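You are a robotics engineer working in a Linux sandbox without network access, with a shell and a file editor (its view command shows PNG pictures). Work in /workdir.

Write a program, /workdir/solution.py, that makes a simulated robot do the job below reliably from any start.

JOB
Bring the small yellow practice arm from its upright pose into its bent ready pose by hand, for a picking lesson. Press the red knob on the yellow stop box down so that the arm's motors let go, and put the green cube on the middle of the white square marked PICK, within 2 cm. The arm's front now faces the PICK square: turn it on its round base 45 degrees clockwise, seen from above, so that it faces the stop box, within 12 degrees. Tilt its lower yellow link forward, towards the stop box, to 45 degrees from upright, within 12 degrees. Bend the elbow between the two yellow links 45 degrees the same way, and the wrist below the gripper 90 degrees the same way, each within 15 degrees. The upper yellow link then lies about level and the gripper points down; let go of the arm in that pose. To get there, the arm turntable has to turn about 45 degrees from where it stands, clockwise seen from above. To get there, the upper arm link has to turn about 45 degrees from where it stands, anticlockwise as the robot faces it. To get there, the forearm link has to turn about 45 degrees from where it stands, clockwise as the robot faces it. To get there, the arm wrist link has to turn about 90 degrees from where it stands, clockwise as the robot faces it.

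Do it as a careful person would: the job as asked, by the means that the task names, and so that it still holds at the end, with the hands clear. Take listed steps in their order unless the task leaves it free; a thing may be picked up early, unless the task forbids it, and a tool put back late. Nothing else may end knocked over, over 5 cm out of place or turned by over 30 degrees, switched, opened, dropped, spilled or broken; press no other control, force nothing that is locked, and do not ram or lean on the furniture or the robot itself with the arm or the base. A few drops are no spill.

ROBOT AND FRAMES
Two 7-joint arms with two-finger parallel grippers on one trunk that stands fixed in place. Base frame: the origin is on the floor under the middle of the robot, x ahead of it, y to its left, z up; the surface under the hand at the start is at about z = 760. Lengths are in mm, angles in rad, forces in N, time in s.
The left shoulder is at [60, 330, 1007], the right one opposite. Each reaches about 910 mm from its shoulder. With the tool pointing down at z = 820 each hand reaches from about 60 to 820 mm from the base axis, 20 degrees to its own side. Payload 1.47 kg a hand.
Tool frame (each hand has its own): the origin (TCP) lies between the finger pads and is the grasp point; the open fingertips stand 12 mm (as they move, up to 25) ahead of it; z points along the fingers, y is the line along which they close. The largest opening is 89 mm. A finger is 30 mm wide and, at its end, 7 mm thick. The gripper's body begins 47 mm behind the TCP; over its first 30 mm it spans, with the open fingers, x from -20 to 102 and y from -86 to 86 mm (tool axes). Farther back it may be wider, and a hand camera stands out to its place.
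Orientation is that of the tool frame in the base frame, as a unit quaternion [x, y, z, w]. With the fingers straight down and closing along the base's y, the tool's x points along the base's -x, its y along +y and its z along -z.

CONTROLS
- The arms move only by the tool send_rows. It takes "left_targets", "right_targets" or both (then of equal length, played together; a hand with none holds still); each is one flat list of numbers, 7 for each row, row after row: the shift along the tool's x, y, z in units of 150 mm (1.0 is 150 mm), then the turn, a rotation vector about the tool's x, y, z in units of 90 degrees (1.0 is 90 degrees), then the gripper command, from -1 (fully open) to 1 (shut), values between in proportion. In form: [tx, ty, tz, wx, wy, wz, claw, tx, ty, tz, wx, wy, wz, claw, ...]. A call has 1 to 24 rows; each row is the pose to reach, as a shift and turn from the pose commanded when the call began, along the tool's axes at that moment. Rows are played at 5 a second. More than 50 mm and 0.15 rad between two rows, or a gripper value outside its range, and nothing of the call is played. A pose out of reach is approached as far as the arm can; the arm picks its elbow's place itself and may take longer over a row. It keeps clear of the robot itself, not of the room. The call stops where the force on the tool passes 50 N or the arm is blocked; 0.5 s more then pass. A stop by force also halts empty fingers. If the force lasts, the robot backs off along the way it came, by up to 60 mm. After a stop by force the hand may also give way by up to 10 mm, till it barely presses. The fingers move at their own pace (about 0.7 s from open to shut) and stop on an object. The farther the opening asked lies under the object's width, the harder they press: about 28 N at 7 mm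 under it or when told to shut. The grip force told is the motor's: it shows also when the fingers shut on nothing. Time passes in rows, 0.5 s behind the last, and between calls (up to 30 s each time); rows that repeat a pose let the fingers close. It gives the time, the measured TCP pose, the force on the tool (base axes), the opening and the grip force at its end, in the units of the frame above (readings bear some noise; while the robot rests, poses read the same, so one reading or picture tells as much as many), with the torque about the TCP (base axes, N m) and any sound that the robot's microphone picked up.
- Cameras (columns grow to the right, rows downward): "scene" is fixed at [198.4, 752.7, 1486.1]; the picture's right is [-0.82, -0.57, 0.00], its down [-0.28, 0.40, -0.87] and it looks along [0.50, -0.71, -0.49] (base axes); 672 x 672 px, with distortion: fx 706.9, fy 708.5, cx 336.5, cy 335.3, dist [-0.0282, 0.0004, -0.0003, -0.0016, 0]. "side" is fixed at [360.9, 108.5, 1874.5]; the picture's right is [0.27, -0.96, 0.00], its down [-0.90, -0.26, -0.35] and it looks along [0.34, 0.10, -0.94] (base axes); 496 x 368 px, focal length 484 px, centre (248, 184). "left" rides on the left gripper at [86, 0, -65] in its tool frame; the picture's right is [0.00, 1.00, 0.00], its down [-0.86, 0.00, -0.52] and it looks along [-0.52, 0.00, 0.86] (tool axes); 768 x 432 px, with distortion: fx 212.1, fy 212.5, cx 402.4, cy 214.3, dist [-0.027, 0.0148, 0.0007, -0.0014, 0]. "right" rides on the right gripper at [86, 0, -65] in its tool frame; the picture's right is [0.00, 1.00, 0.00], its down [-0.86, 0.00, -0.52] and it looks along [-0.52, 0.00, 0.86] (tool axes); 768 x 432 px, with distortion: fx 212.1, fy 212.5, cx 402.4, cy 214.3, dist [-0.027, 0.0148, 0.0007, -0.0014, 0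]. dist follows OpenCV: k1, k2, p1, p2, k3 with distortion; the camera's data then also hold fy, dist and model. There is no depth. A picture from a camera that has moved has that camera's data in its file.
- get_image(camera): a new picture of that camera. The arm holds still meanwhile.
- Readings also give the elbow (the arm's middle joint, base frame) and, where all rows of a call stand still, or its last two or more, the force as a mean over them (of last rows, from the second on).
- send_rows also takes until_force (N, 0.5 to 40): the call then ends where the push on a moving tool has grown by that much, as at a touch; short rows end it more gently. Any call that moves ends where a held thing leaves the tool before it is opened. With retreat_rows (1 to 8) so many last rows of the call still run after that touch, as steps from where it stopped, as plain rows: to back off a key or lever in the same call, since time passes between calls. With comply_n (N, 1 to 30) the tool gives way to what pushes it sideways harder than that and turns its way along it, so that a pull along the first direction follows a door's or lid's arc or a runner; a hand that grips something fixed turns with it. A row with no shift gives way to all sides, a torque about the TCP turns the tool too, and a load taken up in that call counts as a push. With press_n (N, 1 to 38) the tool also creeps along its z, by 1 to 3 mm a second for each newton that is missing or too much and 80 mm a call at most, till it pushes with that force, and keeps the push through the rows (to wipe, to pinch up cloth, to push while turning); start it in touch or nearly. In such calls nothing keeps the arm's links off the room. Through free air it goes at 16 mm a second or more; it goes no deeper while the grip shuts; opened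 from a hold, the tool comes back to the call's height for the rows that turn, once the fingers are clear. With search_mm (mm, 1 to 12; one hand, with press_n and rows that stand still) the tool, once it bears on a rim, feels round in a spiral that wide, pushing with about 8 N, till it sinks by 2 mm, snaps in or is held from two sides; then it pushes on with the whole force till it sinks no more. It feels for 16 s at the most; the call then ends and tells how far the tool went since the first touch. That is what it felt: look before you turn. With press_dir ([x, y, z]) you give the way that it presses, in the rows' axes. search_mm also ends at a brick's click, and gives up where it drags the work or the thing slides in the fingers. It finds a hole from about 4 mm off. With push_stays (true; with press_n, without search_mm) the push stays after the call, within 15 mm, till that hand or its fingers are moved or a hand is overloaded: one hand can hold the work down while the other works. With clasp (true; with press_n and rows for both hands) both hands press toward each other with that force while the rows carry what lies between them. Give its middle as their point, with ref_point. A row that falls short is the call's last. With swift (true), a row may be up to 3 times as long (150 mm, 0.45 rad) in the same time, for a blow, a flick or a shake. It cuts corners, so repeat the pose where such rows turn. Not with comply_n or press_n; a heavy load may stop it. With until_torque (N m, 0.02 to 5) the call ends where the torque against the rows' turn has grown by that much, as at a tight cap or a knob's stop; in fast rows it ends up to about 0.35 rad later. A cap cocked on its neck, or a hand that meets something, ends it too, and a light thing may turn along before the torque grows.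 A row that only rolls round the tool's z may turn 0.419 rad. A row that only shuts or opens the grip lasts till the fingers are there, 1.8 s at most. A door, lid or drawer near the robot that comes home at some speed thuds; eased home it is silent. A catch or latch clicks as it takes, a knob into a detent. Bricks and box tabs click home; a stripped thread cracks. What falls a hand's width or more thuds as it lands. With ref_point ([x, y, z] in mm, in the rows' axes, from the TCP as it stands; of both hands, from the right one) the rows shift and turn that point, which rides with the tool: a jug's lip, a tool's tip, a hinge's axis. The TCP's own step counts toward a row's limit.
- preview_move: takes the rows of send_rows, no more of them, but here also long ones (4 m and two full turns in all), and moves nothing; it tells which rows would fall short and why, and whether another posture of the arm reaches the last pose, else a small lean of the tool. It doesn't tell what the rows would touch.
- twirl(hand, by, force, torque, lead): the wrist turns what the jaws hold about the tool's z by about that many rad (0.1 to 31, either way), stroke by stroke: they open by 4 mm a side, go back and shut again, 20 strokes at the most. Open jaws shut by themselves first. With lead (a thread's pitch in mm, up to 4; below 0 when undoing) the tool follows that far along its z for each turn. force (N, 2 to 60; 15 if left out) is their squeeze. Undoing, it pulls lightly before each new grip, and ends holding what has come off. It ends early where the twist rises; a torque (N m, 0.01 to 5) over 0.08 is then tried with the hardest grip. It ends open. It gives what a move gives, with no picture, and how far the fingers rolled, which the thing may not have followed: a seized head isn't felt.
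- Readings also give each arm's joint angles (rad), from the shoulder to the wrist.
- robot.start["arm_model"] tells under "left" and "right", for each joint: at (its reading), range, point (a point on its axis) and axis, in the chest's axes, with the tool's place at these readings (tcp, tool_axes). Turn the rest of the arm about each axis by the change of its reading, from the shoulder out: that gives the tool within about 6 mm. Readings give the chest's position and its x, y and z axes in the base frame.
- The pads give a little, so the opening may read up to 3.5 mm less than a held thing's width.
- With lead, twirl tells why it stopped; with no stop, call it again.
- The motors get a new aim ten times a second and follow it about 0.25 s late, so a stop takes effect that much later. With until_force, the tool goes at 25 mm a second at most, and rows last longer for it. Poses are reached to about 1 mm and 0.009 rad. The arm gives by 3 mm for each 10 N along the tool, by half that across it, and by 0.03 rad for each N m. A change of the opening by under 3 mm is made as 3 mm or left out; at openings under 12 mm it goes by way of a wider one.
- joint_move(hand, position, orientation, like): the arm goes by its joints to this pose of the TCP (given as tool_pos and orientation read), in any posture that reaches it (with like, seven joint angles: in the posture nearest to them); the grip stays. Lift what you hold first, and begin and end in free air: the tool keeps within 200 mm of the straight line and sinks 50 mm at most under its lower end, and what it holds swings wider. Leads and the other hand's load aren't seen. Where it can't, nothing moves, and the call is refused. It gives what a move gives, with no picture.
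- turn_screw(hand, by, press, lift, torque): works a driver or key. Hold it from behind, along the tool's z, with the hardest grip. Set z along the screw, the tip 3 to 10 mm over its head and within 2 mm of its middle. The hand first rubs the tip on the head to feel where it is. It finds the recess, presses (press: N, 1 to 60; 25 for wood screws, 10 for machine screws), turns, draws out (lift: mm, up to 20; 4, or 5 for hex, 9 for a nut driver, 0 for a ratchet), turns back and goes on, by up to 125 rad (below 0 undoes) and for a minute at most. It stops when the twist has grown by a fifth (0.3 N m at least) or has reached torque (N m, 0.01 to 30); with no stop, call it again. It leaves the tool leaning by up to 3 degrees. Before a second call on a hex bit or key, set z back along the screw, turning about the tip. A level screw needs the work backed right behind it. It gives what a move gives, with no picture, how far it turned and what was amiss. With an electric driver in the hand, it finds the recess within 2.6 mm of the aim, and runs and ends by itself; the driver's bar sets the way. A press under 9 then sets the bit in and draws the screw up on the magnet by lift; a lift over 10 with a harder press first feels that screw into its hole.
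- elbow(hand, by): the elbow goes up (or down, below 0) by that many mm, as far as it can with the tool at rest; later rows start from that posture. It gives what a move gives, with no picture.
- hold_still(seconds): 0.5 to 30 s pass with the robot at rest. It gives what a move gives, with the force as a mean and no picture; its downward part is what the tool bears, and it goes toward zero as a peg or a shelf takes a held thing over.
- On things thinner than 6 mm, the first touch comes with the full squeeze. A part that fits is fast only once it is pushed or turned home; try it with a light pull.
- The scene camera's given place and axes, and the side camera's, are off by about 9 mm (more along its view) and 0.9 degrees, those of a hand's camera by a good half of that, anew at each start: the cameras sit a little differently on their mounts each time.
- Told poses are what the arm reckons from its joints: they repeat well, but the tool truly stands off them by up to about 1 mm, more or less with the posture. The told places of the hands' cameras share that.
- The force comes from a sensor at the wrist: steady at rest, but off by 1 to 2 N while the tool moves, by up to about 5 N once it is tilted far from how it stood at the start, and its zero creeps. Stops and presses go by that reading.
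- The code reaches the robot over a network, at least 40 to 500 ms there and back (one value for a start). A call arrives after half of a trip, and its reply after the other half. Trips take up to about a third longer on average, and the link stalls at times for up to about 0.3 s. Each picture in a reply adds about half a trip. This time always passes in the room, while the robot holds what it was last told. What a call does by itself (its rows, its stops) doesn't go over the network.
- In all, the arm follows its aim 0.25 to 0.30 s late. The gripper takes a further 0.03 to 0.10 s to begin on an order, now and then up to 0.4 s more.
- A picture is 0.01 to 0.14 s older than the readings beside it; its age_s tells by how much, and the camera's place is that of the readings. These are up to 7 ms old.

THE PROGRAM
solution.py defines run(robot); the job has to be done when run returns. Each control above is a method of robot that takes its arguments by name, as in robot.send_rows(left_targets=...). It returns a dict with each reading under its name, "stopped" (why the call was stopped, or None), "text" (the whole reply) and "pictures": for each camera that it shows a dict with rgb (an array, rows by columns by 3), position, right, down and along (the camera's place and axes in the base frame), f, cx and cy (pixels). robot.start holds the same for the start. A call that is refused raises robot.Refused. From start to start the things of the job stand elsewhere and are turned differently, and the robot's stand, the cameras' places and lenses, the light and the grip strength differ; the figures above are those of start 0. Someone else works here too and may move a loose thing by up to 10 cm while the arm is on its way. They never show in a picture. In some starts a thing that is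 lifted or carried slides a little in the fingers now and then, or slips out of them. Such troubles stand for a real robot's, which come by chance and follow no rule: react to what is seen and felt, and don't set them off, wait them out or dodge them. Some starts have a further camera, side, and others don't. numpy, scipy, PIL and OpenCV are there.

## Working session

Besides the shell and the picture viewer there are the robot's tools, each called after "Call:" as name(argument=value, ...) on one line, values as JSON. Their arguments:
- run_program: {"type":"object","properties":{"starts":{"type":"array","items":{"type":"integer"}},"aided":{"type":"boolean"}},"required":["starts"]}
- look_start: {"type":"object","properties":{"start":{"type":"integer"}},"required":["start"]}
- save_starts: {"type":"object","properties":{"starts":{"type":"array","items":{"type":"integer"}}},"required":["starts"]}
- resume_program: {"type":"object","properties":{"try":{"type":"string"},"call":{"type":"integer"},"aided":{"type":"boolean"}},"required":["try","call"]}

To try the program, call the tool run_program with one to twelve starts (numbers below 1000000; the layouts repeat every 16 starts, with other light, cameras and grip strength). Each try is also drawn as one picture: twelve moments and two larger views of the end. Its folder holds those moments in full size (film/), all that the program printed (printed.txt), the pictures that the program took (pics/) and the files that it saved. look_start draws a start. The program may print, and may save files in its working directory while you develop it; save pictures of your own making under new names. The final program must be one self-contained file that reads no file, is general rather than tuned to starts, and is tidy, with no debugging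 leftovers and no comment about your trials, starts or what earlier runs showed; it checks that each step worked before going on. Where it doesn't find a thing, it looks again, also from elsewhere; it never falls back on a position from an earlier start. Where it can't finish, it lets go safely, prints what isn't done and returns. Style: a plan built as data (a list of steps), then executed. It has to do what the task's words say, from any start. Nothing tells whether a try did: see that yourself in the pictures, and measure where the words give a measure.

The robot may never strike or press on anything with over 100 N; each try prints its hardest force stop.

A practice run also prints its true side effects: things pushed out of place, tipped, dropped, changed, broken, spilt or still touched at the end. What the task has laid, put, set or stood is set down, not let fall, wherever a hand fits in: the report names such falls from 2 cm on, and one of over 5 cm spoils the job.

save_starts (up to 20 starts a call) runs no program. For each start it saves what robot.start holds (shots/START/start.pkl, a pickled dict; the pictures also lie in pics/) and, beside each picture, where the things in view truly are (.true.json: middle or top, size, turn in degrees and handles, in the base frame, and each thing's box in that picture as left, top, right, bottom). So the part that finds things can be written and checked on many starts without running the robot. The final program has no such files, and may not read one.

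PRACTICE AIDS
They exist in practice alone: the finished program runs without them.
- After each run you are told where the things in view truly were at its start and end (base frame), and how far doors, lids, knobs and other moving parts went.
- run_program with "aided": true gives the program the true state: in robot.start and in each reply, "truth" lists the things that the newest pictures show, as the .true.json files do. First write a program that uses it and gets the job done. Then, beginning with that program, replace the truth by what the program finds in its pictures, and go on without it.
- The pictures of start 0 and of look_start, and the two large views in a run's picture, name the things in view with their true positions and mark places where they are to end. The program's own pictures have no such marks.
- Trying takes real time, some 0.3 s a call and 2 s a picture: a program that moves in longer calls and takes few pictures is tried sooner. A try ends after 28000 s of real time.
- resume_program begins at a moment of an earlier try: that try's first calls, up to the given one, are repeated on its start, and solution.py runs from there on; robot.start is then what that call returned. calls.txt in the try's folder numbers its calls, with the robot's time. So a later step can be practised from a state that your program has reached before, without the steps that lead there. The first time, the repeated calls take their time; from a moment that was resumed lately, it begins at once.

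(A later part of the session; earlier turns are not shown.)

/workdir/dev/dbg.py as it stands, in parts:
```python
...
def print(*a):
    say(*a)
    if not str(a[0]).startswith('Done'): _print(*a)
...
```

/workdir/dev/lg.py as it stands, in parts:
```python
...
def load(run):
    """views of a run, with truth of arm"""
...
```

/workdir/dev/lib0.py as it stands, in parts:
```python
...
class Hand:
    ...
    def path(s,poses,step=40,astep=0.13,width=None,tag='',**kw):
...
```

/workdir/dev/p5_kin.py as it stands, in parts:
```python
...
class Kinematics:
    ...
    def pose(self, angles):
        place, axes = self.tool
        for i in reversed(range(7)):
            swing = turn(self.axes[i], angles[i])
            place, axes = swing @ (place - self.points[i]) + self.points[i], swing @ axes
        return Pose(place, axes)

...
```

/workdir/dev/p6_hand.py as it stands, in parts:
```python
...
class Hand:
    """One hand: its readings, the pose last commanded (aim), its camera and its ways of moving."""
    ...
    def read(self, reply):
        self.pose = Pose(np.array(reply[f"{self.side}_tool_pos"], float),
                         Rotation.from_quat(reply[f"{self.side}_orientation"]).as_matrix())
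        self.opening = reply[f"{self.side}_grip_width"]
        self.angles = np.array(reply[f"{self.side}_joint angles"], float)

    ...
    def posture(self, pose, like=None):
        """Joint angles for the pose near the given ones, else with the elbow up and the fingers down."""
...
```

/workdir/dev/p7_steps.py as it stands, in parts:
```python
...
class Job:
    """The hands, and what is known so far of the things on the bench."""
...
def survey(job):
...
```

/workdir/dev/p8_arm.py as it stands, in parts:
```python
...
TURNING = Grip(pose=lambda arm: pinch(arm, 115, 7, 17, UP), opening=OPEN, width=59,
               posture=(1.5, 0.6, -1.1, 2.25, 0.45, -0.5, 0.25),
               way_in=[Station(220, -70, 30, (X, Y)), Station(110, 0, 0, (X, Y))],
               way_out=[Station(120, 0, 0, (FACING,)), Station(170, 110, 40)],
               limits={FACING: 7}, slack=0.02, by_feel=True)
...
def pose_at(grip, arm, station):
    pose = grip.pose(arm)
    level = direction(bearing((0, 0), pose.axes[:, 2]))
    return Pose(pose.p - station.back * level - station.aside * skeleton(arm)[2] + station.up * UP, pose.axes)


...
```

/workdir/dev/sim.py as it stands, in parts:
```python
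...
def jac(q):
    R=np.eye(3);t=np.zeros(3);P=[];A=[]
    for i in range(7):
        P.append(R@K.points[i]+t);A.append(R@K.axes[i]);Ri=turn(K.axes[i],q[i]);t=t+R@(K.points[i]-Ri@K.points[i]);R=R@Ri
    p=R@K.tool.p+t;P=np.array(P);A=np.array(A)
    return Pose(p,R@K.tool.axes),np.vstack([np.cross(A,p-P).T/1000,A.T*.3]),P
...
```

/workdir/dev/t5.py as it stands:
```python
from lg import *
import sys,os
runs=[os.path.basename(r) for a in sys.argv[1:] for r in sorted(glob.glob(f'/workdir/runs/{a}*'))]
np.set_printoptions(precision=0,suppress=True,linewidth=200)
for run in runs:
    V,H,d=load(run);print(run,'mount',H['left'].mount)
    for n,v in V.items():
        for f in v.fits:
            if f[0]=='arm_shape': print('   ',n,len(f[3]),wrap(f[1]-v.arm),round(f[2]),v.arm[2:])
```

Call:
run_program(starts=[1,2,3,6,8,10,11,12,13,15], aided=true)

```text
start 1: the program ran to its end; ended at 231 s after 110 calls; force stops 0; side effects: none; picture: runs/015_start1/film.png
truly, at the start (base frame, mm): emergency stop knob middle [640.0, 330.0, 836.0], slid to 0.0 (shut 0.0, open 7.0); test cube middle [532.0, -60.0, 772.0], turned -154.0 degrees; pick sticker top [670.0, 80.0, 760.0], turned -90.0 degrees; arm turntable middle [900.0, 80.0, 852.0], turned to 0.0 degrees (shut 0.0, open 90.0); upper arm link middle [900.0, 80.0, 964.0], turned to -0.0 degrees (shut 0.0, open 85.0); forearm link middle [900.0, 80.0, 1100.0], turned to -0.0 degrees (shut 0.0, open 120.0); arm wrist link middle [900.0, 80.0, 1190.0], turned to -0.0 degrees (shut 0.0, open 90.0)
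truly, at the end (base frame, mm): emergency stop knob middle [640.0, 330.0, 829.0], slid to 7.0 (shut 0.0, open 7.0); test cube middle [667.0, 81.0, 772.0], turned -146.0 degrees; pick sticker top [670.0, 80.0, 760.0], turned -90.0 degrees; arm turntable middle [900.0, 80.0, 852.0], turned to -44.1 degrees (shut 0.0, open 90.0); upper arm link middle [855.0, 124.0, 938.0], turned to 45.2 degrees (shut 0.0, open 85.0); forearm link middle [769.0, 206.0, 984.0], turned to 42.7 degrees (shut 0.0, open 120.0); arm wrist link middle [729.0, 246.0, 951.0], turned to 88.4 degrees (shut 0.0, open 90.0); right gripper jaw middle [708.0, 228.0, 912.0], slid to 0.0 (shut 0.0, open 21.0); peg block middle [545.0, 170.0, 773.0], turned -90.0 degrees; brass peg middle [545.0, 220.0, 796.0], turned -90.0 degrees; test cube middle [469.0, -20.0, 772.0], turned -99.0 degrees; left gripper jaw middle [746.0, 267.0, 912.0], slid to 0.0 (shut 0.0, open 21.0); steel peg middle [540.0, 310.0, 790.0], turned -90.0 degrees; test cube middle [469.0, -164.0, 772.0], turned -71.0 degrees; test cube middle [477.0, -236.0, 772.0], turned -57.0 degrees; steel parts dish middle [758.0, 325.0, 777.0], turned -90.0 degrees
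truly, parts that move: emergency stop knob slides from 0 (shut) to 7 (open) mm: 0 at the start, 0 to 7 on the way, 7 at the end; arm turntable turns from 0 (shut) to 90 (open) degrees: 0 at the start, -44.6 to 0.1 on the way, -44.1 at the end; upper arm link turns from 0 (shut) to 85 (open) degrees: -0 at the start, -0 to 45.4 on the way, 45.2 at the end; forearm link turns from 0 (shut) to 120 (open) degrees: -0 at the start, -0 to 43.7 on the way, 42.7 at the end; arm wrist link turns from 0 (shut) to 90 (open) degrees: -0 at the start, -0 to 88.4 on the way, 88.4 at the end; free key slides from 0 (shut) to 1 (open) mm: -0 at the start, -0 to -0 on the way, -0 at the end; open key slides from 0 (shut) to 1 (open) mm: -0 at the start, -0 to -0 on the way, -0 at the end; speed key slides from 0 (shut) to 1 (open) mm: -0 at the start, -0 to -0 on the way, -0 at the end

start 2: the program ran to its end; ended at 217 s after 110 calls; force stops 0; side effects: none; picture: runs/015_start2/film.png
truly, at the start (base frame, mm): emergency stop knob middle [640.0, 380.0, 836.0], slid to 0.0 (shut 0.0, open 7.0); test cube middle [587.0, -179.0, 772.0], turned -1.0 degrees; pick sticker top [670.0, 130.0, 760.0], turned -90.0 degrees; arm turntable middle [900.0, 130.0, 852.0], turned to 0.0 degrees (shut 0.0, open 90.0); upper arm link middle [900.0, 130.0, 964.0], turned to -0.0 degrees (shut 0.0, open 85.0); forearm link middle [900.0, 130.0, 1100.0], turned to -0.0 degrees (shut 0.0, open 120.0); arm wrist link middle [900.0, 130.0, 1190.0], turned to -0.0 degrees (shut 0.0, open 90.0)
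truly, at the end (base frame, mm): emergency stop knob middle [640.0, 380.0, 829.0], slid to 7.0 (shut 0.0, open 7.0); test cube middle [668.0, 127.0, 772.0], turned 37.0 degrees; pick sticker top [670.0, 130.0, 760.0], turned -90.0 degrees; arm turntable middle [900.0, 130.0, 852.0], turned to -44.6 degrees (shut 0.0, open 90.0); upper arm link middle [854.0, 175.0, 936.0], turned to 46.6 degrees (shut 0.0, open 85.0); forearm link middle [769.0, 259.0, 977.0], turned to 44.1 degrees (shut 0.0, open 120.0); arm wrist link middle [730.0, 298.0, 942.0], turned to 88.4 degrees (shut 0.0, open 90.0); right gripper jaw middle [710.0, 279.0, 903.0], slid to 0.0 (shut 0.0, open 21.0); peg block middle [545.0, 220.0, 773.0], turned -90.0 degrees; brass peg middle [545.0, 270.0, 796.0], turned -90.0 degrees; left gripper jaw middle [748.0, 318.0, 903.0], slid to 0.0 (shut 0.0, open 21.0); test cube middle [555.0, -107.0, 772.0], turned -99.0 degrees; steel peg middle [540.0, 360.0, 790.0], turned -90.0 degrees; free key middle [588.0, -831.0, 789.0], slid to -0.0 (shut 0.0, open 1.0); steel parts dish middle [758.0, 375.0, 777.0], turned -90.0 degrees; open key middle [587.0, -845.0, 789.0], slid to -0.0 (shut 0.0, open 1.0)
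truly, parts that move: emergency stop knob slides from 0 (shut) to 7 (open) mm: 0 at the start, 0 to 7 on the way, 7 at the end; arm turntable turns from 0 (shut) to 90 (open) degrees: 0 at the start, -44.7 to 0.1 on the way, -44.6 at the end; upper arm link turns from 0 (shut) to 85 (open) degrees: -0 at the start, -0 to 46.7 on the way, 46.6 at the end; forearm link turns from 0 (shut) to 120 (open) degrees: -0 at the start, -0 to 44.3 on the way, 44.1 at the end; arm wrist link turns from 0 (shut) to 90 (open) degrees: -0 at the start, -0 to 88.4 on the way, 88.4 at the end; shoulder minus key slides from 0 (shut) to 1 (open) mm: -0 at the start, -0 to -0 on the way, -0 at the end; run key slides from 0 (shut) to 1 (open) mm: -0 at the start, -0 to -0 on the way, -0 at the end; bench scale tare button slides from 0 (shut) to 2 (open) mm: -0 at the start, -0 to -0 on the way, -0 at the end

start 3: the program ran to its end; ended at 213 s after 110 calls; force stops 0; side effects: none; picture: runs/015_start3/film.png
truly, at the start (base frame, mm): emergency stop knob middle [640.0, 380.0, 836.0], slid to 0.0 (shut 0.0, open 7.0); test cube middle [607.0, -62.0, 772.0], turned 65.0 degrees; pick sticker top [670.0, 130.0, 760.0], turned -90.0 degrees; arm turntable middle [900.0, 130.0, 852.0], turned to 0.0 degrees (shut 0.0, open 90.0); upper arm link middle [900.0, 130.0, 964.0], turned to -0.0 degrees (shut 0.0, open 85.0); forearm link middle [900.0, 130.0, 1100.0], turned to -0.0 degrees (shut 0.0, open 120.0); arm wrist link middle [900.0, 130.0, 1190.0], turned to -0.0 degrees (shut 0.0, open 90.0)
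truly, at the end (base frame, mm): emergency stop knob middle [640.0, 380.0, 829.0], slid to 7.0 (shut 0.0, open 7.0); test cube middle [669.0, 132.0, 772.0], turned 127.0 degrees; pick sticker top [670.0, 130.0, 760.0], turned -90.0 degrees; arm turntable middle [900.0, 130.0, 852.0], turned to -45.3 degrees (shut 0.0, open 90.0); upper arm link middle [855.0, 175.0, 937.0], turned to 45.7 degrees (shut 0.0, open 85.0); forearm link middle [772.0, 260.0, 981.0], turned to 43.6 degrees (shut 0.0, open 120.0); arm wrist link middle [733.0, 299.0, 947.0], turned to 89.1 degrees (shut 0.0, open 90.0); right gripper jaw middle [713.0, 281.0, 907.0], slid to 0.0 (shut 0.0, open 21.0); peg block middle [545.0, 220.0, 773.0], turned -90.0 degrees; brass peg middle [545.0, 270.0, 796.0], turned -90.0 degrees; test cube middle [555.0, -35.0, 772.0], turned -99.0 degrees; left gripper jaw middle [751.0, 319.0, 907.0], slid to 0.0 (shut 0.0, open 21.0); steel peg middle [540.0, 360.0, 790.0], turned -90.0 degrees; test cube middle [555.0, -179.0, 772.0], turned -71.0 degrees; free key middle [588.0, -831.0, 789.0], slid to -0.0 (shut 0.0, open 1.0); steel parts dish middle [758.0, 375.0, 777.0], turned -90.0 degrees
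truly, parts that move: emergency stop knob slides from 0 (shut) to 7 (open) mm: 0 at the start, 0 to 7 on the way, 7 at the end; arm turntable turns from 0 (shut) to 90 (open) degrees: 0 at the start, -45.5 to 0 on the way, -45.3 at the end; upper arm link turns from 0 (shut) to 85 (open) degrees: -0 at the start, -0.1 to 45.8 on the way, 45.7 at the end; forearm link turns from 0 (shut) to 120 (open) degrees: -0 at the start, -0 to 44 on the way, 43.6 at the end; arm wrist link turns from 0 (shut) to 90 (open) degrees: -0 at the start, -0 to 89.1 on the way, 89.1 at the end; free key slides from 0 (shut) to 1 (open) mm: -0 at the start, -0 to -0 on the way, -0 at the end; open key slides from 0 (shut) to 1 (open) mm: -0 at the start, -0 to -0 on the way, -0 at the end; speed key slides from 0 (shut) to 1 (open) mm: -0 at the start, -0 to -0 on the way, -0 at the end

start 6: the program ran to its end; ended at 200 s after 110 calls; force stops 0; side effects: none; picture: runs/015_start6/film.png
truly, at the start (base frame, mm): emergency stop knob middle [640.0, 380.0, 836.0], slid to 0.0 (shut 0.0, open 7.0); test cube middle [510.0, -132.0, 772.0], turned 109.0 degrees; pick sticker top [670.0, 130.0, 760.0], turned -90.0 degrees; arm turntable middle [900.0, 130.0, 852.0], turned to 0.0 degrees (shut 0.0, open 90.0); upper arm link middle [900.0, 130.0, 964.0], turned to -0.0 degrees (shut 0.0, open 85.0); forearm link middle [900.0, 130.0, 1100.0], turned to -0.0 degrees (shut 0.0, open 120.0); arm wrist link middle [900.0, 130.0, 1190.0], turned to -0.0 degrees (shut 0.0, open 90.0)
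truly, at the end (base frame, mm): emergency stop knob middle [640.0, 380.0, 829.0], slid to 7.0 (shut 0.0, open 7.0); test cube middle [668.0, 127.0, 772.0], turned 128.0 degrees; pick sticker top [670.0, 130.0, 760.0], turned -90.0 degrees; arm turntable middle [900.0, 130.0, 852.0], turned to -45.3 degrees (shut 0.0, open 90.0); upper arm link middle [856.0, 174.0, 938.0], turned to 44.8 degrees (shut 0.0, open 85.0); forearm link middle [773.0, 258.0, 984.0], turned to 43.0 degrees (shut 0.0, open 120.0); arm wrist link middle [733.0, 299.0, 952.0], turned to 88.5 degrees (shut 0.0, open 90.0); right gripper jaw middle [712.0, 282.0, 913.0], slid to 0.0 (shut 0.0, open 21.0); peg block middle [545.0, 220.0, 773.0], turned -90.0 degrees; brass peg middle [545.0, 270.0, 796.0], turned -90.0 degrees; test cube middle [555.0, -43.0, 772.0], turned -99.0 degrees; left gripper jaw middle [750.0, 320.0, 913.0], slid to 0.0 (shut 0.0, open 21.0); steel peg middle [540.0, 360.0, 790.0], turned -90.0 degrees; test cube middle [555.0, -187.0, 772.0], turned -71.0 degrees; free key middle [588.0, -831.0, 789.0], slid to -0.0 (shut 0.0, open 1.0); open key middle [587.0, -845.0, 789.0], slid to -0.0 (shut 0.0, open 1.0)
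truly, parts that move: emergency stop knob slides from 0 (shut) to 7 (open) mm: 0 at the start, 0 to 7 on the way, 7 at the end; arm turntable turns from 0 (shut) to 90 (open) degrees: 0 at the start, -45.3 to 0.1 on the way, -45.3 at the end; upper arm link turns from 0 (shut) to 85 (open) degrees: -0 at the start, -0.1 to 45 on the way, 44.8 at the end; forearm link turns from 0 (shut) to 120 (open) degrees: -0 at the start, -0 to 44.1 on the way, 43 at the end; arm wrist link turns from 0 (shut) to 90 (open) degrees: -0 at the start, -0 to 88.5 on the way, 88.5 at the end; free key slides from 0 (shut) to 1 (open) mm: -0 at the start, -0 to -0 on the way, -0 at the end; open key slides from 0 (shut) to 1 (open) mm: -0 at the start, -0 to -0 on the way, -0 at the end; speed key slides from 0 (shut) to 1 (open) mm: -0 at the start, -0 to -0 on the way, -0 at the end

start 8: the program ran to its end; ended at 72 s after 42 calls; force stops 0; side effects: none; picture: runs/015_start8/film.png
truly, at the start (base frame, mm): emergency stop knob middle [640.0, 330.0, 836.0], slid to 0.0 (shut 0.0, open 7.0); test cube middle [605.0, -83.0, 772.0], turned 69.0 degrees; pick sticker top [670.0, 80.0, 760.0], turned -90.0 degrees; arm turntable middle [900.0, 80.0, 852.0], turned to 0.0 degrees (shut 0.0, open 90.0); upper arm link middle [900.0, 80.0, 964.0], turned to -0.0 degrees (shut 0.0, open 85.0); forearm link middle [900.0, 80.0, 1100.0], turned to -0.0 degrees (shut 0.0, open 120.0); arm wrist link middle [900.0, 80.0, 1190.0], turned to -0.0 degrees (shut 0.0, open 90.0)
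truly, at the end (base frame, mm): emergency stop knob middle [640.0, 330.0, 829.0], slid to 7.0 (shut 0.0, open 7.0); test cube middle [670.0, 80.0, 772.0], turned 33.0 degrees; pick sticker top [670.0, 80.0, 760.0], turned -90.0 degrees; arm turntable middle [900.0, 80.0, 852.0], turned to 0.0 degrees (shut 0.0, open 90.0); upper arm link middle [900.0, 80.0, 964.0], turned to -0.0 degrees (shut 0.0, open 85.0); forearm link middle [900.0, 80.0, 1100.0], turned to -0.0 degrees (shut 0.0, open 120.0); arm wrist link middle [900.0, 80.0, 1190.0], turned to -0.0 degrees (shut 0.0, open 90.0); steel peg middle [540.0, 310.0, 790.0], turned -90.0 degrees; brass peg middle [545.0, 220.0, 796.0], turned -90.0 degrees; peg block middle [545.0, 170.0, 773.0], turned -90.0 degrees; steel parts dish middle [758.0, 325.0, 777.0], turned -90.0 degrees; bench scale tare button middle [864.0, 260.0, 779.0], slid to -0.0 (shut 0.0, open 2.0); left gripper jaw middle [900.0, 107.0, 1229.0], slid to 0.0 (shut 0.0, open 21.0); free key middle [588.0, -881.0, 789.0], slid to -0.0 (shut 0.0, open 1.0); open key middle [587.0, -895.0, 789.0], slid to -0.0 (shut 0.0, open 1.0); speed key middle [605.0, -883.0, 789.0], slid to -0.0 (shut 0.0, open 1.0)
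truly, parts that move: emergency stop knob slides from 0 (shut) to 7 (open) mm: 0 at the start, 0 to 7 on the way, 7 at the end; arm turntable turns from 0 (shut) to 90 (open) degrees: 0 at the start, 0 to 0 on the way, 0 at the end; upper arm link turns from 0 (shut) to 85 (open) degrees: -0 at the start, -0 to -0 on the way, -0 at the end; forearm link turns from 0 (shut) to 120 (open) degrees: -0 at the start, -0 to -0 on the way, -0 at the end; arm wrist link turns from 0 (shut) to 90 (open) degrees: -0 at the start, -0 to -0 on the way, -0 at the end; free key slides from 0 (shut) to 1 (open) mm: -0 at the start, -0 to -0 on the way, -0 at the end; open key slides from 0 (shut) to 1 (open) mm: -0 at the start, -0 to -0 on the way, -0 at the end; close key slides from 0 (shut) to 1 (open) mm: -0 at the start, -0 to -0 on the way, -0 at the end
Stopped: it found no way there; nothing moved.
Not done: turn the practice arm to face the stop box; tilt the lower link; bend the elbow; bend the wrist; check the pose with the hands clear; check that the cube is still on PICK.

start 10: the program ran to its end; ended at 193 s after 110 calls; force stops 0; side effects: none; picture: runs/015_start10/film.png
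truly, at the start (base frame, mm): emergency stop knob middle [640.0, 380.0, 836.0], slid to 0.0 (shut 0.0, open 7.0); test cube middle [626.0, -193.0, 772.0], turned 54.0 degrees; pick sticker top [670.0, 130.0, 760.0], turned -90.0 degrees; arm turntable middle [900.0, 130.0, 852.0], turned to 0.0 degrees (shut 0.0, open 90.0); upper arm link middle [900.0, 130.0, 964.0], turned to -0.0 degrees (shut 0.0, open 85.0); forearm link middle [900.0, 130.0, 1100.0], turned to -0.0 degrees (shut 0.0, open 120.0); arm wrist link middle [900.0, 130.0, 1190.0], turned to -0.0 degrees (shut 0.0, open 90.0)
truly, at the end (base frame, mm): emergency stop knob middle [640.0, 380.0, 829.0], slid to 7.0 (shut 0.0, open 7.0); test cube middle [671.0, 131.0, 772.0], turned 37.0 degrees; pick sticker top [670.0, 130.0, 760.0], turned -90.0 degrees; arm turntable middle [900.0, 130.0, 852.0], turned to -44.4 degrees (shut 0.0, open 90.0); upper arm link middle [855.0, 174.0, 938.0], turned to 44.8 degrees (shut 0.0, open 85.0); forearm link middle [771.0, 256.0, 986.0], turned to 42.1 degrees (shut 0.0, open 120.0); arm wrist link middle [730.0, 296.0, 954.0], turned to 88.8 degrees (shut 0.0, open 90.0); right gripper jaw middle [709.0, 279.0, 914.0], slid to 0.0 (shut 0.0, open 21.0); peg block middle [545.0, 220.0, 773.0], turned -90.0 degrees; brass peg middle [545.0, 270.0, 796.0], turned -90.0 degrees; left gripper jaw middle [747.0, 318.0, 914.0], slid to 0.0 (shut 0.0, open 21.0); steel peg middle [540.0, 360.0, 790.0], turned -90.0 degrees; test cube middle [555.0, -116.0, 772.0], turned -99.0 degrees; free key middle [588.0, -831.0, 789.0], slid to -0.0 (shut 0.0, open 1.0); open key middle [587.0, -845.0, 789.0], slid to -0.0 (shut 0.0, open 1.0); speed key middle [605.0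, -833.0, 789.0], slid to -0.0 (shut 0.0, open 1.0)
truly, parts that move: emergency stop knob slides from 0 (shut) to 7 (open) mm: 0 at the start, 0 to 7 on the way, 7 at the end; arm turntable turns from 0 (shut) to 90 (open) degrees: 0 at the start, -44.4 to 0 on the way, -44.4 at the end; upper arm link turns from 0 (shut) to 85 (open) degrees: -0 at the start, -0.1 to 45 on the way, 44.8 at the end; forearm link turns from 0 (shut) to 120 (open) degrees: -0 at the start, -0 to 43.2 on the way, 42.1 at the end; arm wrist link turns from 0 (shut) to 90 (open) degrees: -0 at the start, -0 to 88.8 on the way, 88.8 at the end; free key slides from 0 (shut) to 1 (open) mm: -0 at the start, -0 to -0 on the way, -0 at the end; open key slides from 0 (shut) to 1 (open) mm: -0 at the start, -0 to -0 on the way, -0 at the end; speed key slides from 0 (shut) to 1 (open) mm: -0 at the start, -0 to -0 on the way, -0 at the end

start 11: the program ran to its end; ended at 216 s after 111 calls; force stops 0; side effects: none; picture: runs/015_start11/film.png
truly, at the start (base frame, mm): emergency stop knob middle [640.0, 330.0, 836.0], slid to 0.0 (shut 0.0, open 7.0); test cube middle [538.0, -202.0, 772.0], turned 79.0 degrees; pick sticker top [670.0, 80.0, 760.0], turned -90.0 degrees; arm turntable middle [900.0, 80.0, 852.0], turned to 0.0 degrees (shut 0.0, open 90.0); upper arm link middle [900.0, 80.0, 964.0], turned to -0.0 degrees (shut 0.0, open 85.0); forearm link middle [900.0, 80.0, 1100.0], turned to -0.0 degrees (shut 0.0, open 120.0); arm wrist link middle [900.0, 80.0, 1190.0], turned to -0.0 degrees (shut 0.0, open 90.0)
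truly, at the end (base frame, mm): emergency stop knob middle [640.0, 330.0, 829.0], slid to 7.0 (shut 0.0, open 7.0); test cube middle [669.0, 81.0, 772.0], turned 34.0 degrees; pick sticker top [670.0, 80.0, 760.0], turned -90.0 degrees; arm turntable middle [900.0, 80.0, 852.0], turned to -44.9 degrees (shut 0.0, open 90.0); upper arm link middle [855.0, 124.0, 937.0], turned to 45.4 degrees (shut 0.0, open 85.0); forearm link middle [771.0, 208.0, 982.0], turned to 43.6 degrees (shut 0.0, open 120.0); arm wrist link middle [731.0, 249.0, 948.0], turned to 87.1 degrees (shut 0.0, open 90.0); right gripper jaw middle [710.0, 231.0, 909.0], slid to 0.0 (shut 0.0, open 21.0); peg block middle [545.0, 170.0, 773.0], turned -90.0 degrees; brass peg middle [545.0, 220.0, 796.0], turned -90.0 degrees; left gripper jaw middle [748.0, 269.0, 909.0], slid to 0.0 (shut 0.0, open 21.0); test cube middle [555.0, -112.0, 772.0], turned -99.0 degrees; steel peg middle [540.0, 310.0, 790.0], turned -90.0 degrees; steel parts dish middle [758.0, 325.0, 777.0], turned -90.0 degrees; test cube middle [555.0, -256.0, 772.0], turned -71.0 degrees; cross screwdriver middle [575.0, -472.0, 775.0], turned -86.0 degrees
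truly, parts that move: emergency stop knob slides from 0 (shut) to 7 (open) mm: 0 at the start, 0 to 7 on the way, 7 at the end; arm turntable turns from 0 (shut) to 90 (open) degrees: 0 at the start, -44.9 to 0 on the way, -44.9 at the end; upper arm link turns from 0 (shut) to 85 (open) degrees: -0 at the start, -0.1 to 45.8 on the way, 45.4 at the end; forearm link turns from 0 (shut) to 120 (open) degrees: -0 at the start, -0 to 44.1 on the way, 43.6 at the end; arm wrist link turns from 0 (shut) to 90 (open) degrees: -0 at the start, -0 to 87.1 on the way, 87.1 at the end; free key slides from 0 (shut) to 1 (open) mm: -0 at the start, -0 to -0 on the way, -0 at the end; open key slides from 0 (shut) to 1 (open) mm: -0 at the start, -0 to -0 on the way, -0 at the end; speed key slides from 0 (shut) to 1 (open) mm: -0 at the start, -0 to -0 on the way, -0 at the end

start 12: the program ran to its end; ended at 196 s after 111 calls; force stops 0; side effects: none; picture: runs/015_start12/film.png
truly, at the start (base frame, mm): emergency stop knob middle [640.0, 330.0, 836.0], slid to 0.0 (shut 0.0, open 7.0); test cube middle [581.0, -91.0, 772.0], turned -53.0 degrees; pick sticker top [670.0, 80.0, 760.0], turned -90.0 degrees; arm turntable middle [900.0, 80.0, 852.0], turned to 0.0 degrees (shut 0.0, open 90.0); upper arm link middle [900.0, 80.0, 964.0], turned to -0.0 degrees (shut 0.0, open 85.0); forearm link middle [900.0, 80.0, 1100.0], turned to -0.0 degrees (shut 0.0, open 120.0); arm wrist link middle [900.0, 80.0, 1190.0], turned to -0.0 degrees (shut 0.0, open 90.0)
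truly, at the end (base frame, mm): emergency stop knob middle [640.0, 330.0, 829.0], slid to 7.0 (shut 0.0, open 7.0); test cube middle [668.0, 79.0, 772.0], turned -56.0 degrees; pick sticker top [670.0, 80.0, 760.0], turned -90.0 degrees; arm turntable middle [900.0, 80.0, 852.0], turned to -44.3 degrees (shut 0.0, open 90.0); upper arm link middle [855.0, 124.0, 937.0], turned to 45.7 degrees (shut 0.0, open 85.0); forearm link middle [769.0, 207.0, 981.0], turned to 43.6 degrees (shut 0.0, open 120.0); arm wrist link middle [729.0, 246.0, 947.0], turned to 88.4 degrees (shut 0.0, open 90.0); right gripper jaw middle [709.0, 228.0, 907.0], slid to 0.0 (shut 0.0, open 21.0); test cube middle [520.0, -20.0, 772.0], turned -99.0 degrees; peg block middle [545.0, 170.0, 773.0], turned -90.0 degrees; brass peg middle [545.0, 220.0, 796.0], turned -90.0 degrees; left gripper jaw middle [747.0, 267.0, 907.0], slid to 0.0 (shut 0.0, open 21.0); test cube middle [520.0, -164.0, 772.0], turned -71.0 degrees; steel peg middle [540.0, 310.0, 790.0], turned -90.0 degrees; test cube middle [528.0, -236.0, 772.0], turned -57.0 degrees; steel parts dish middle [758.0, 325.0, 777.0], turned -90.0 degrees
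truly, parts that move: emergency stop knob slides from 0 (shut) to 7 (open) mm: 0 at the start, 0 to 7 on the way, 7 at the end; arm turntable turns from 0 (shut) to 90 (open) degrees: 0 at the start, -44.8 to 0.2 on the way, -44.3 at the end; upper arm link turns from 0 (shut) to 85 (open) degrees: -0 at the start, -0.1 to 45.8 on the way, 45.7 at the end; forearm link turns from 0 (shut) to 120 (open) degrees: -0 at the start, -0 to 44 on the way, 43.6 at the end; arm wrist link turns from 0 (shut) to 90 (open) degrees: -0 at the start, -0 to 88.4 on the way, 88.4 at the end; free key slides from 0 (shut) to 1 (open) mm: -0 at the start, -0 to -0 on the way, -0 at the end; close key slides from 0 (shut) to 1 (open) mm: -0 at the start, -0 to -0 on the way, -0 at the end; wrist minus key slides from 0 (shut) to 1 (open) mm: -0 at the start, -0 to -0 on the way, -0 at the end

start 13: the program ran to its end; ended at 188 s after 109 calls; force stops 0; side effects: none; picture: runs/015_start13/film.png
truly, at the start (base frame, mm): emergency stop knob middle [640.0, 380.0, 836.0], slid to 0.0 (shut 0.0, open 7.0); test cube middle [509.0, -8.0, 772.0], turned -108.0 degrees; pick sticker top [670.0, 130.0, 760.0], turned -90.0 degrees; arm turntable middle [900.0, 130.0, 852.0], turned to 0.0 degrees (shut 0.0, open 90.0); upper arm link middle [900.0, 130.0, 964.0], turned to -0.0 degrees (shut 0.0, open 85.0); forearm link middle [900.0, 130.0, 1100.0], turned to -0.0 degrees (shut 0.0, open 120.0); arm wrist link middle [900.0, 130.0, 1190.0], turned to -0.0 degrees (shut 0.0, open 90.0)
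truly, at the end (base frame, mm): emergency stop knob middle [640.0, 380.0, 829.0], slid to 7.0 (shut 0.0, open 7.0); test cube middle [670.0, 126.0, 772.0], turned -108.0 degrees; pick sticker top [670.0, 130.0, 760.0], turned -90.0 degrees; arm turntable middle [900.0, 130.0, 852.0], turned to -45.0 degrees (shut 0.0, open 90.0); upper arm link middle [854.0, 176.0, 935.0], turned to 47.4 degrees (shut 0.0, open 85.0); forearm link middle [769.0, 261.0, 974.0], turned to 44.8 degrees (shut 0.0, open 120.0); arm wrist link middle [730.0, 300.0, 937.0], turned to 87.3 degrees (shut 0.0, open 90.0); test cube middle [555.0, 101.0, 772.0], turned -99.0 degrees; right gripper jaw middle [711.0, 281.0, 898.0], slid to 0.0 (shut 0.0, open 21.0); peg block middle [545.0, 220.0, 773.0], turned -90.0 degrees; brass peg middle [545.0, 270.0, 796.0], turned -90.0 degrees; test cube middle [555.0, -43.0, 772.0], turned -71.0 degrees; left gripper jaw middle [749.0, 319.0, 898.0], slid to 0.0 (shut 0.0, open 21.0); steel peg middle [540.0, 360.0, 790.0], turned -90.0 degrees; test cube middle [563.0, -115.0, 772.0], turned -57.0 degrees; steel parts dish middle [758.0, 375.0, 777.0], turned -90.0 degrees
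truly, parts that move: emergency stop knob slides from 0 (shut) to 7 (open) mm: 0 at the start, 0 to 7 on the way, 7 at the end; arm turntable turns from 0 (shut) to 90 (open) degrees: 0 at the start, -45.1 to 0 on the way, -45 at the end; upper arm link turns from 0 (shut) to 85 (open) degrees: -0 at the start, -0.1 to 47.4 on the way, 47.4 at the end; forearm link turns from 0 (shut) to 120 (open) degrees: -0 at the start, -0 to 44.9 on the way, 44.8 at the end; arm wrist link turns from 0 (shut) to 90 (open) degrees: -0 at the start, -0 to 87.3 on the way, 87.3 at the end; free key slides from 0 (shut) to 1 (open) mm: -0 at the start, -0 to -0 on the way, -0 at the end; open key slides from 0 (shut) to 1 (open) mm: -0 at the start, -0 to -0 on the way, -0 at the end; wrist minus key slides from 0 (shut) to 1 (open) mm: -0 at the start, -0 to -0 on the way, -0 at the end

start 15: the program ran to its end; ended at 219 s after 110 calls; force stops 0; side effects: none; picture: runs/015_start15/film.png
truly, at the start (base frame, mm): emergency stop knob middle [640.0, 330.0, 836.0], slid to 0.0 (shut 0.0, open 7.0); test cube middle [615.0, -182.0, 772.0], turned 90.0 degrees; pick sticker top [670.0, 80.0, 760.0], turned -90.0 degrees; arm turntable middle [900.0, 80.0, 852.0], turned to 0.0 degrees (shut 0.0, open 90.0); upper arm link middle [900.0, 80.0, 964.0], turned to -0.0 degrees (shut 0.0, open 85.0); forearm link middle [900.0, 80.0, 1100.0], turned to -0.0 degrees (shut 0.0, open 120.0); arm wrist link middle [900.0, 80.0, 1190.0], turned to -0.0 degrees (shut 0.0, open 90.0)
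truly, at the end (base frame, mm): emergency stop knob middle [640.0, 330.0, 829.0], slid to 7.0 (shut 0.0, open 7.0); test cube middle [670.0, 80.0, 772.0], turned 124.0 degrees; pick sticker top [670.0, 80.0, 760.0], turned -90.0 degrees; arm turntable middle [900.0, 80.0, 852.0], turned to -45.2 degrees (shut 0.0, open 90.0); upper arm link middle [855.0, 125.0, 936.0], turned to 46.6 degrees (shut 0.0, open 85.0); forearm link middle [770.0, 211.0, 977.0], turned to 44.6 degrees (shut 0.0, open 120.0); arm wrist link middle [732.0, 249.0, 941.0], turned to 88.8 degrees (shut 0.0, open 90.0); right gripper jaw middle [713.0, 230.0, 901.0], slid to 0.0 (shut 0.0, open 21.0); peg block middle [545.0, 170.0, 773.0], turned -90.0 degrees; brass peg middle [545.0, 220.0, 796.0], turned -90.0 degrees; left gripper jaw middle [751.0, 268.0, 901.0], slid to 0.0 (shut 0.0, open 21.0); test cube middle [555.0, -140.0, 772.0], turned -99.0 degrees; steel peg middle [540.0, 310.0, 790.0], turned -90.0 degrees; steel parts dish middle [758.0, 325.0, 777.0], turned -90.0 degrees; cross screwdriver middle [575.0, -500.0, 775.0], turned -86.0 degrees; bench scale tare button middle [864.0, 260.0, 779.0], slid to -0.0 (shut 0.0, open 2.0)
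truly, parts that move: emergency stop knob slides from 0 (shut) to 7 (open) mm: 0 at the start, 0 to 7 on the way, 7 at the end; arm turntable turns from 0 (shut) to 90 (open) degrees: 0 at the start, -45.4 to 0.1 on the way, -45.2 at the end; upper arm link turns from 0 (shut) to 85 (open) degrees: -0 at the start, -0 to 46.6 on the way, 46.6 at the end; forearm link turns from 0 (shut) to 120 (open) degrees: -0 at the start, -0 to 45 on the way, 44.6 at the end; arm wrist link turns from 0 (shut) to 90 (open) degrees: -0 at the start, -0 to 88.8 on the way, 88.8 at the end; free key slides from 0 (shut) to 1 (open) mm: -0 at the start, -0 to -0 on the way, -0 at the end; open key slides from 0 (shut) to 1 (open) mm: -0 at the start, -0 to -0 on the way, -0 at the end; speed key slides from 0 (shut) to 1 (open) mm: -0 at the start, -0 to -0 on the way, -0 at the end
```

```bash
cd /workdir/dev; tail -12 ../runs/015_start8/log.txt | cut -c1-200; tail -3 ../runs/015_start8/calls.txt; python3 t5.py 015 | awk '/^015/{printf "\n%s ",$1} !/^015/{sub(/^ +/,""); split($0,a,"[][]"); printf "[%s]",a[2]}' | sed 's/\. / /g; s/\.\]/]/g; s/-0/0/g; s/  */ /g'
```

```text
  #34 send_14 r t=59.8 p=665,76,793 F=0,0,-0 w=25.3 q=0.5,0.9,0.2,1.4,-0.2,0.6,0.1 e=289,-208,1153 stopped in row 14 (right hand): the force on the tool changed by as mu 
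  #35 send_ 1 r t=61.0 p=665,76,793 F=0,0,-0 w=54.1 q=0.5,0.9,0.2,1.4,-0.2,0.6,0.1 e=289,-208,1153  
  #36 send_ 3 r t=62.4 p=664,76,873 F=0,0,-0 w=54.1 q=0.4,0.8,0.2,1.3,-0.2,0.7,0.1 e=272,-219,1184  
  #37 send_ 1 r t=63.7 p=664,76,873 F=0,-0,-1 w=88.8 q=0.4,0.8,0.2,1.3,-0.2,0.7,0.1 e=272,-219,1184  
  #38 send_ 2 r t=64.9 p=627,51,916 F=0,-0,-0 w=88.8 q=0.4,0.5,0.2,1.6,-0.2,0.7,0.1 e=235,-243,1231  
  #39 look right [7.0, 0.0, -0.0, -0.0, -0.0] [[670.0, 80.0, 33.0]]
    FIT cube_shape 1 [670.   80.5  35.2] 537
Done: put the green cube on PICK.
  #40 send_21 r t=70.0 p=443,-652,1116 F=1,0,-0 w=88.8 q=-0.3,-0.2,-0.4,1.9,-0.1,1.1,0.1 e=41,-345,1304  
  #41 joint 0 l t=71.9 p=592,315,1070 F=-0,-1,0 w=88.8 q=0.6,-0.3,-0.6,2.3,0.2,0.4,0.1 e=39,382,1299  
Stopped: it found no way there; nothing moved.
Not done: turn the practice arm to face the stop box; tilt the lower link; bend the elbow; bend the wrist; check the pose with the hands clear; check that the cube is still on PICK.
39 65.0 s get_image
40 70.0 s send_rows
41 71.9 s joint_move

015_start1 [-8 3 1 0 0 0][-2 0 0 0 0 0][-2 0 1 -1 2 0][-2 0 -1 0 0 0][-2 0 0 1 -2 4][-2 0 0 1 -2 4][-2 0 1 2 -3 7][-2 0 2 2 -3 7]
015_start10 [-1 4 1 0 0 0][0 2 0 0 0 0][ 0 2 2 -1 1 0][ 0 2 1 -1 2 0][ 0 2 1 0 -2 6][ 0 2 1 0 -2 5][ 0 2 1 1 -1 1][ 0 2 1 1 -1 1]
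015_start11 [-3 4 1 0 0 0][0 1 0 0 0 0][ 0 1 1 0 0 0][ 0 1 0 0 0 0][ 0 1 0 2 -3 6][ 0 1 1 2 -3 6][ 0 1 0 1 -1 3][ 0 1 0 1 -1 2]
015_start12 [-6 1 1 0 0 0][-2 -2 0 0 0 0][-2 -2 0 0 0 0][-2 -2 -1 0 -1 0][-2 -2 -1 1 -2 4][-2 -2 0 1 -2 4][-2 -2 1 1 -1 4][-2 -2 1 1 -1 3]
015_start13 [ 7 -6 0 0 0 0][ 2 -4 0 0 0 0][ 2 -4 2 1 0 0][ 2 -4 1 1 -2 0][ 2 -4 0 2 -4 8][ 2 -4 0 2 -4 6][ 2 -4 0 1 -1 0][ 2 -4 0 1 -1 1]
015_start15 [-1 2 1 0 0 0][2 0 0 0 0 0][ 2 0 1 1 -2 0][ 2 0 0 1 -2 0][ 2 0 0 2 -3 4][ 2 0 0 2 -2 2][ 2 0 0 2 -2 4][ 2 0 1 1 -2 2]
015_start2 [-2 1 0 0 0 0][0 0 0 0 0 0][ 0 0 1 1 -1 0][ 0 0 1 1 -1 0][ 0 0 1 1 -2 5][ 0 0 1 1 -2 3][ 0 0 1 1 -2 4][ 0 0 0 1 -1 2]
015_start3 [ 2 0 0 0 0 0][-1 1 0 0 0 0][-1 1 0 0 -1 0][-1 1 0 0 -1 0][-1 1 0 1 -3 5][-1 1 0 1 -2 2][-1 1 0 1 -1 4][-1 1 1 1 -2 4]
015_start6 [-2 0 0 0 0 0][ 0 -2 0 0 0 0][ 0 -2 1 0 0 0][ 0 -2 0 0 0 0][ 0 -2 0 2 -3 5][ 0 -2 1 2 -3 5][ 0 -2 1 1 -1 3][ 0 -2 1 1 -1 2]
015_start8 
```

```bash
cd /workdir/dev; cat > t3.py <<'E'
from t2 import *
import os
for run in sorted(glob.glob('/workdir/runs/01[45]*')):
    d=pickle.load(open(run+'/log.pkl','rb'));r=type('R',(),{})();r.start=d['start'];H=Hand(r,'left');KK=H.kinematics
    q=H.angles;o=[]
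    for m in d['moves']:
        q1=np.array(m['r']['left_joint angles'])
        if m['name']=='joint_move' and m['h']=='left':
            P=np.array([KK.pose(q+t*(q1-q)).p for t in np.linspace(0,1,21)]);o.append('%.0f/%.2f'%(min(P[0,2],P[-1,2])-P[:,2].min(),abs(q1-m['kw']['like']).max()))
        q=q1
    if run.endswith('start8'):
        txt=open(run+'/log.txt').read()
        tv=[e for e in d['log'] if any(f[0]=='sticker_shape' for f in e.get('fits',[]))]
        J=Job(r);survey(J);print(J.arm);q1=H.posture(pose_at(TURNING,J.arm,TURNING.way_in[0]),TURNING.posture)
        P=np.array([KK.pose(q+t*(q1-q)).p for t in np.linspace(0,1,21)]);o.append('REFUSED %.0f'%(min(P[0,2],P[-1,2])-P[:,2].min()));print(q1,jac(q1)[2][3])
    print(os.path.basename(run),' '.join(o))
E
python3 t3.py
```

```text
014_start0 0/0.01 0/0.01 0/0.02 0/0.03 24/0.04 33/0.03 32/0.01 19/0.03 15/0.05 0/0.01 0/0.03 9/0.03 16/0.04 8/0.02
014_start1 0/0.02 0/0.00 0/0.02 0/0.03 37/0.03 32/0.03 19/0.02 15/0.02 11/0.07
014_start14 0/0.02 0/0.01 0/0.03 0/0.01 0/0.04 23/0.03 56/0.01 28/0.03 24/0.07 0/0.05 0/0.01 7/0.05 17/0.03 12/0.01
014_start5 0/0.02 0/0.01 0/0.03 0/0.03 37/0.02 34/0.01 17/0.01 15/0.02 12/0.07 0/0.10 0/0.20 8/0.08 18/0.03 13/0.03
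014_start7 0/0.02 0/0.02 0/0.02 0/0.04 0/0.04 33/0.01 50/0.05 30/0.01 24/0.07 0/0.05 0/0.07 7/0.03 17/0.02 12/0.01
014_start9 0/0.01 0/0.04 0/0.02 0/0.01 7/0.04 33/0.04 34/0.01 18/0.04 15/0.05 0/0.02 0/0.07 8/0.09 16/0.04 9/0.02
015_start1 0/0.02 0/0.00 0/0.01 0/0.03 37/0.04 35/0.02 15/0.01 18/0.00 13/0.07 0/0.03 0/0.07 8/0.04 16/0.03 13/0.01
015_start10 0/0.01 0/0.01 0/0.01 0/0.03 28/0.04 35/0.02 19/0.02 16/0.02 12/0.07 0/0.11 0/0.11 8/0.04 17/0.09 13/0.00
015_start11 0/0.00 0/0.01 0/0.05 0/0.02 32/0.04 36/0.03 14/0.01 16/0.03 15/0.07 0/0.07 0/0.15 8/0.06 17/0.01 12/0.02
015_start12 0/0.01 0/0.01 0/0.06 0/0.04 42/0.05 38/0.02 14/0.01 16/0.03 13/0.07 0/0.08 0/0.18 8/0.07 17/0.04 12/0.02
015_start13 0/0.01 0/0.00 0/0.03 0/0.01 10/0.01 27/0.04 26/0.01 15/0.03 11/0.06 0/0.11 0/0.23 10/0.02 16/0.06 12/0.02
015_start15 0/0.01 0/0.00 0/0.04 0/0.03 34/0.05 36/0.02 16/0.01 16/0.04 16/0.01 0/0.10 0/0.20 9/0.08 17/0.07 12/0.03
015_start2 0/0.01 0/0.02 0/0.04 0/0.03 17/0.05 34/0.03 18/0.02 16/0.03 12/0.07 0/0.05 0/0.12 9/0.17 19/0.05 11/0.02
015_start3 0/0.01 0/0.00 0/0.04 0/0.03 44/0.02 28/0.02 26/0.01 15/0.04 11/0.06 0/0.06 3/0.29 28/0.07 22/0.02
015_start6 0/0.03 0/0.01 0/0.02 0/0.03 29/0.05 27/0.03 26/0.01 15/0.03 11/0.07 0/0.06 0/0.25 10/0.10 20/0.06 12/0.06
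[ 890.     82.   -178.49    0.      0.      0.  ]
[ 1.54  0.58 -1.16  2.33  0.47 -0.55  0.25] [ 113.92  154.5  1241.23]
015_start8 0/0.00 0/0.01 0/0.01 0/0.03 REFUSED 49
```

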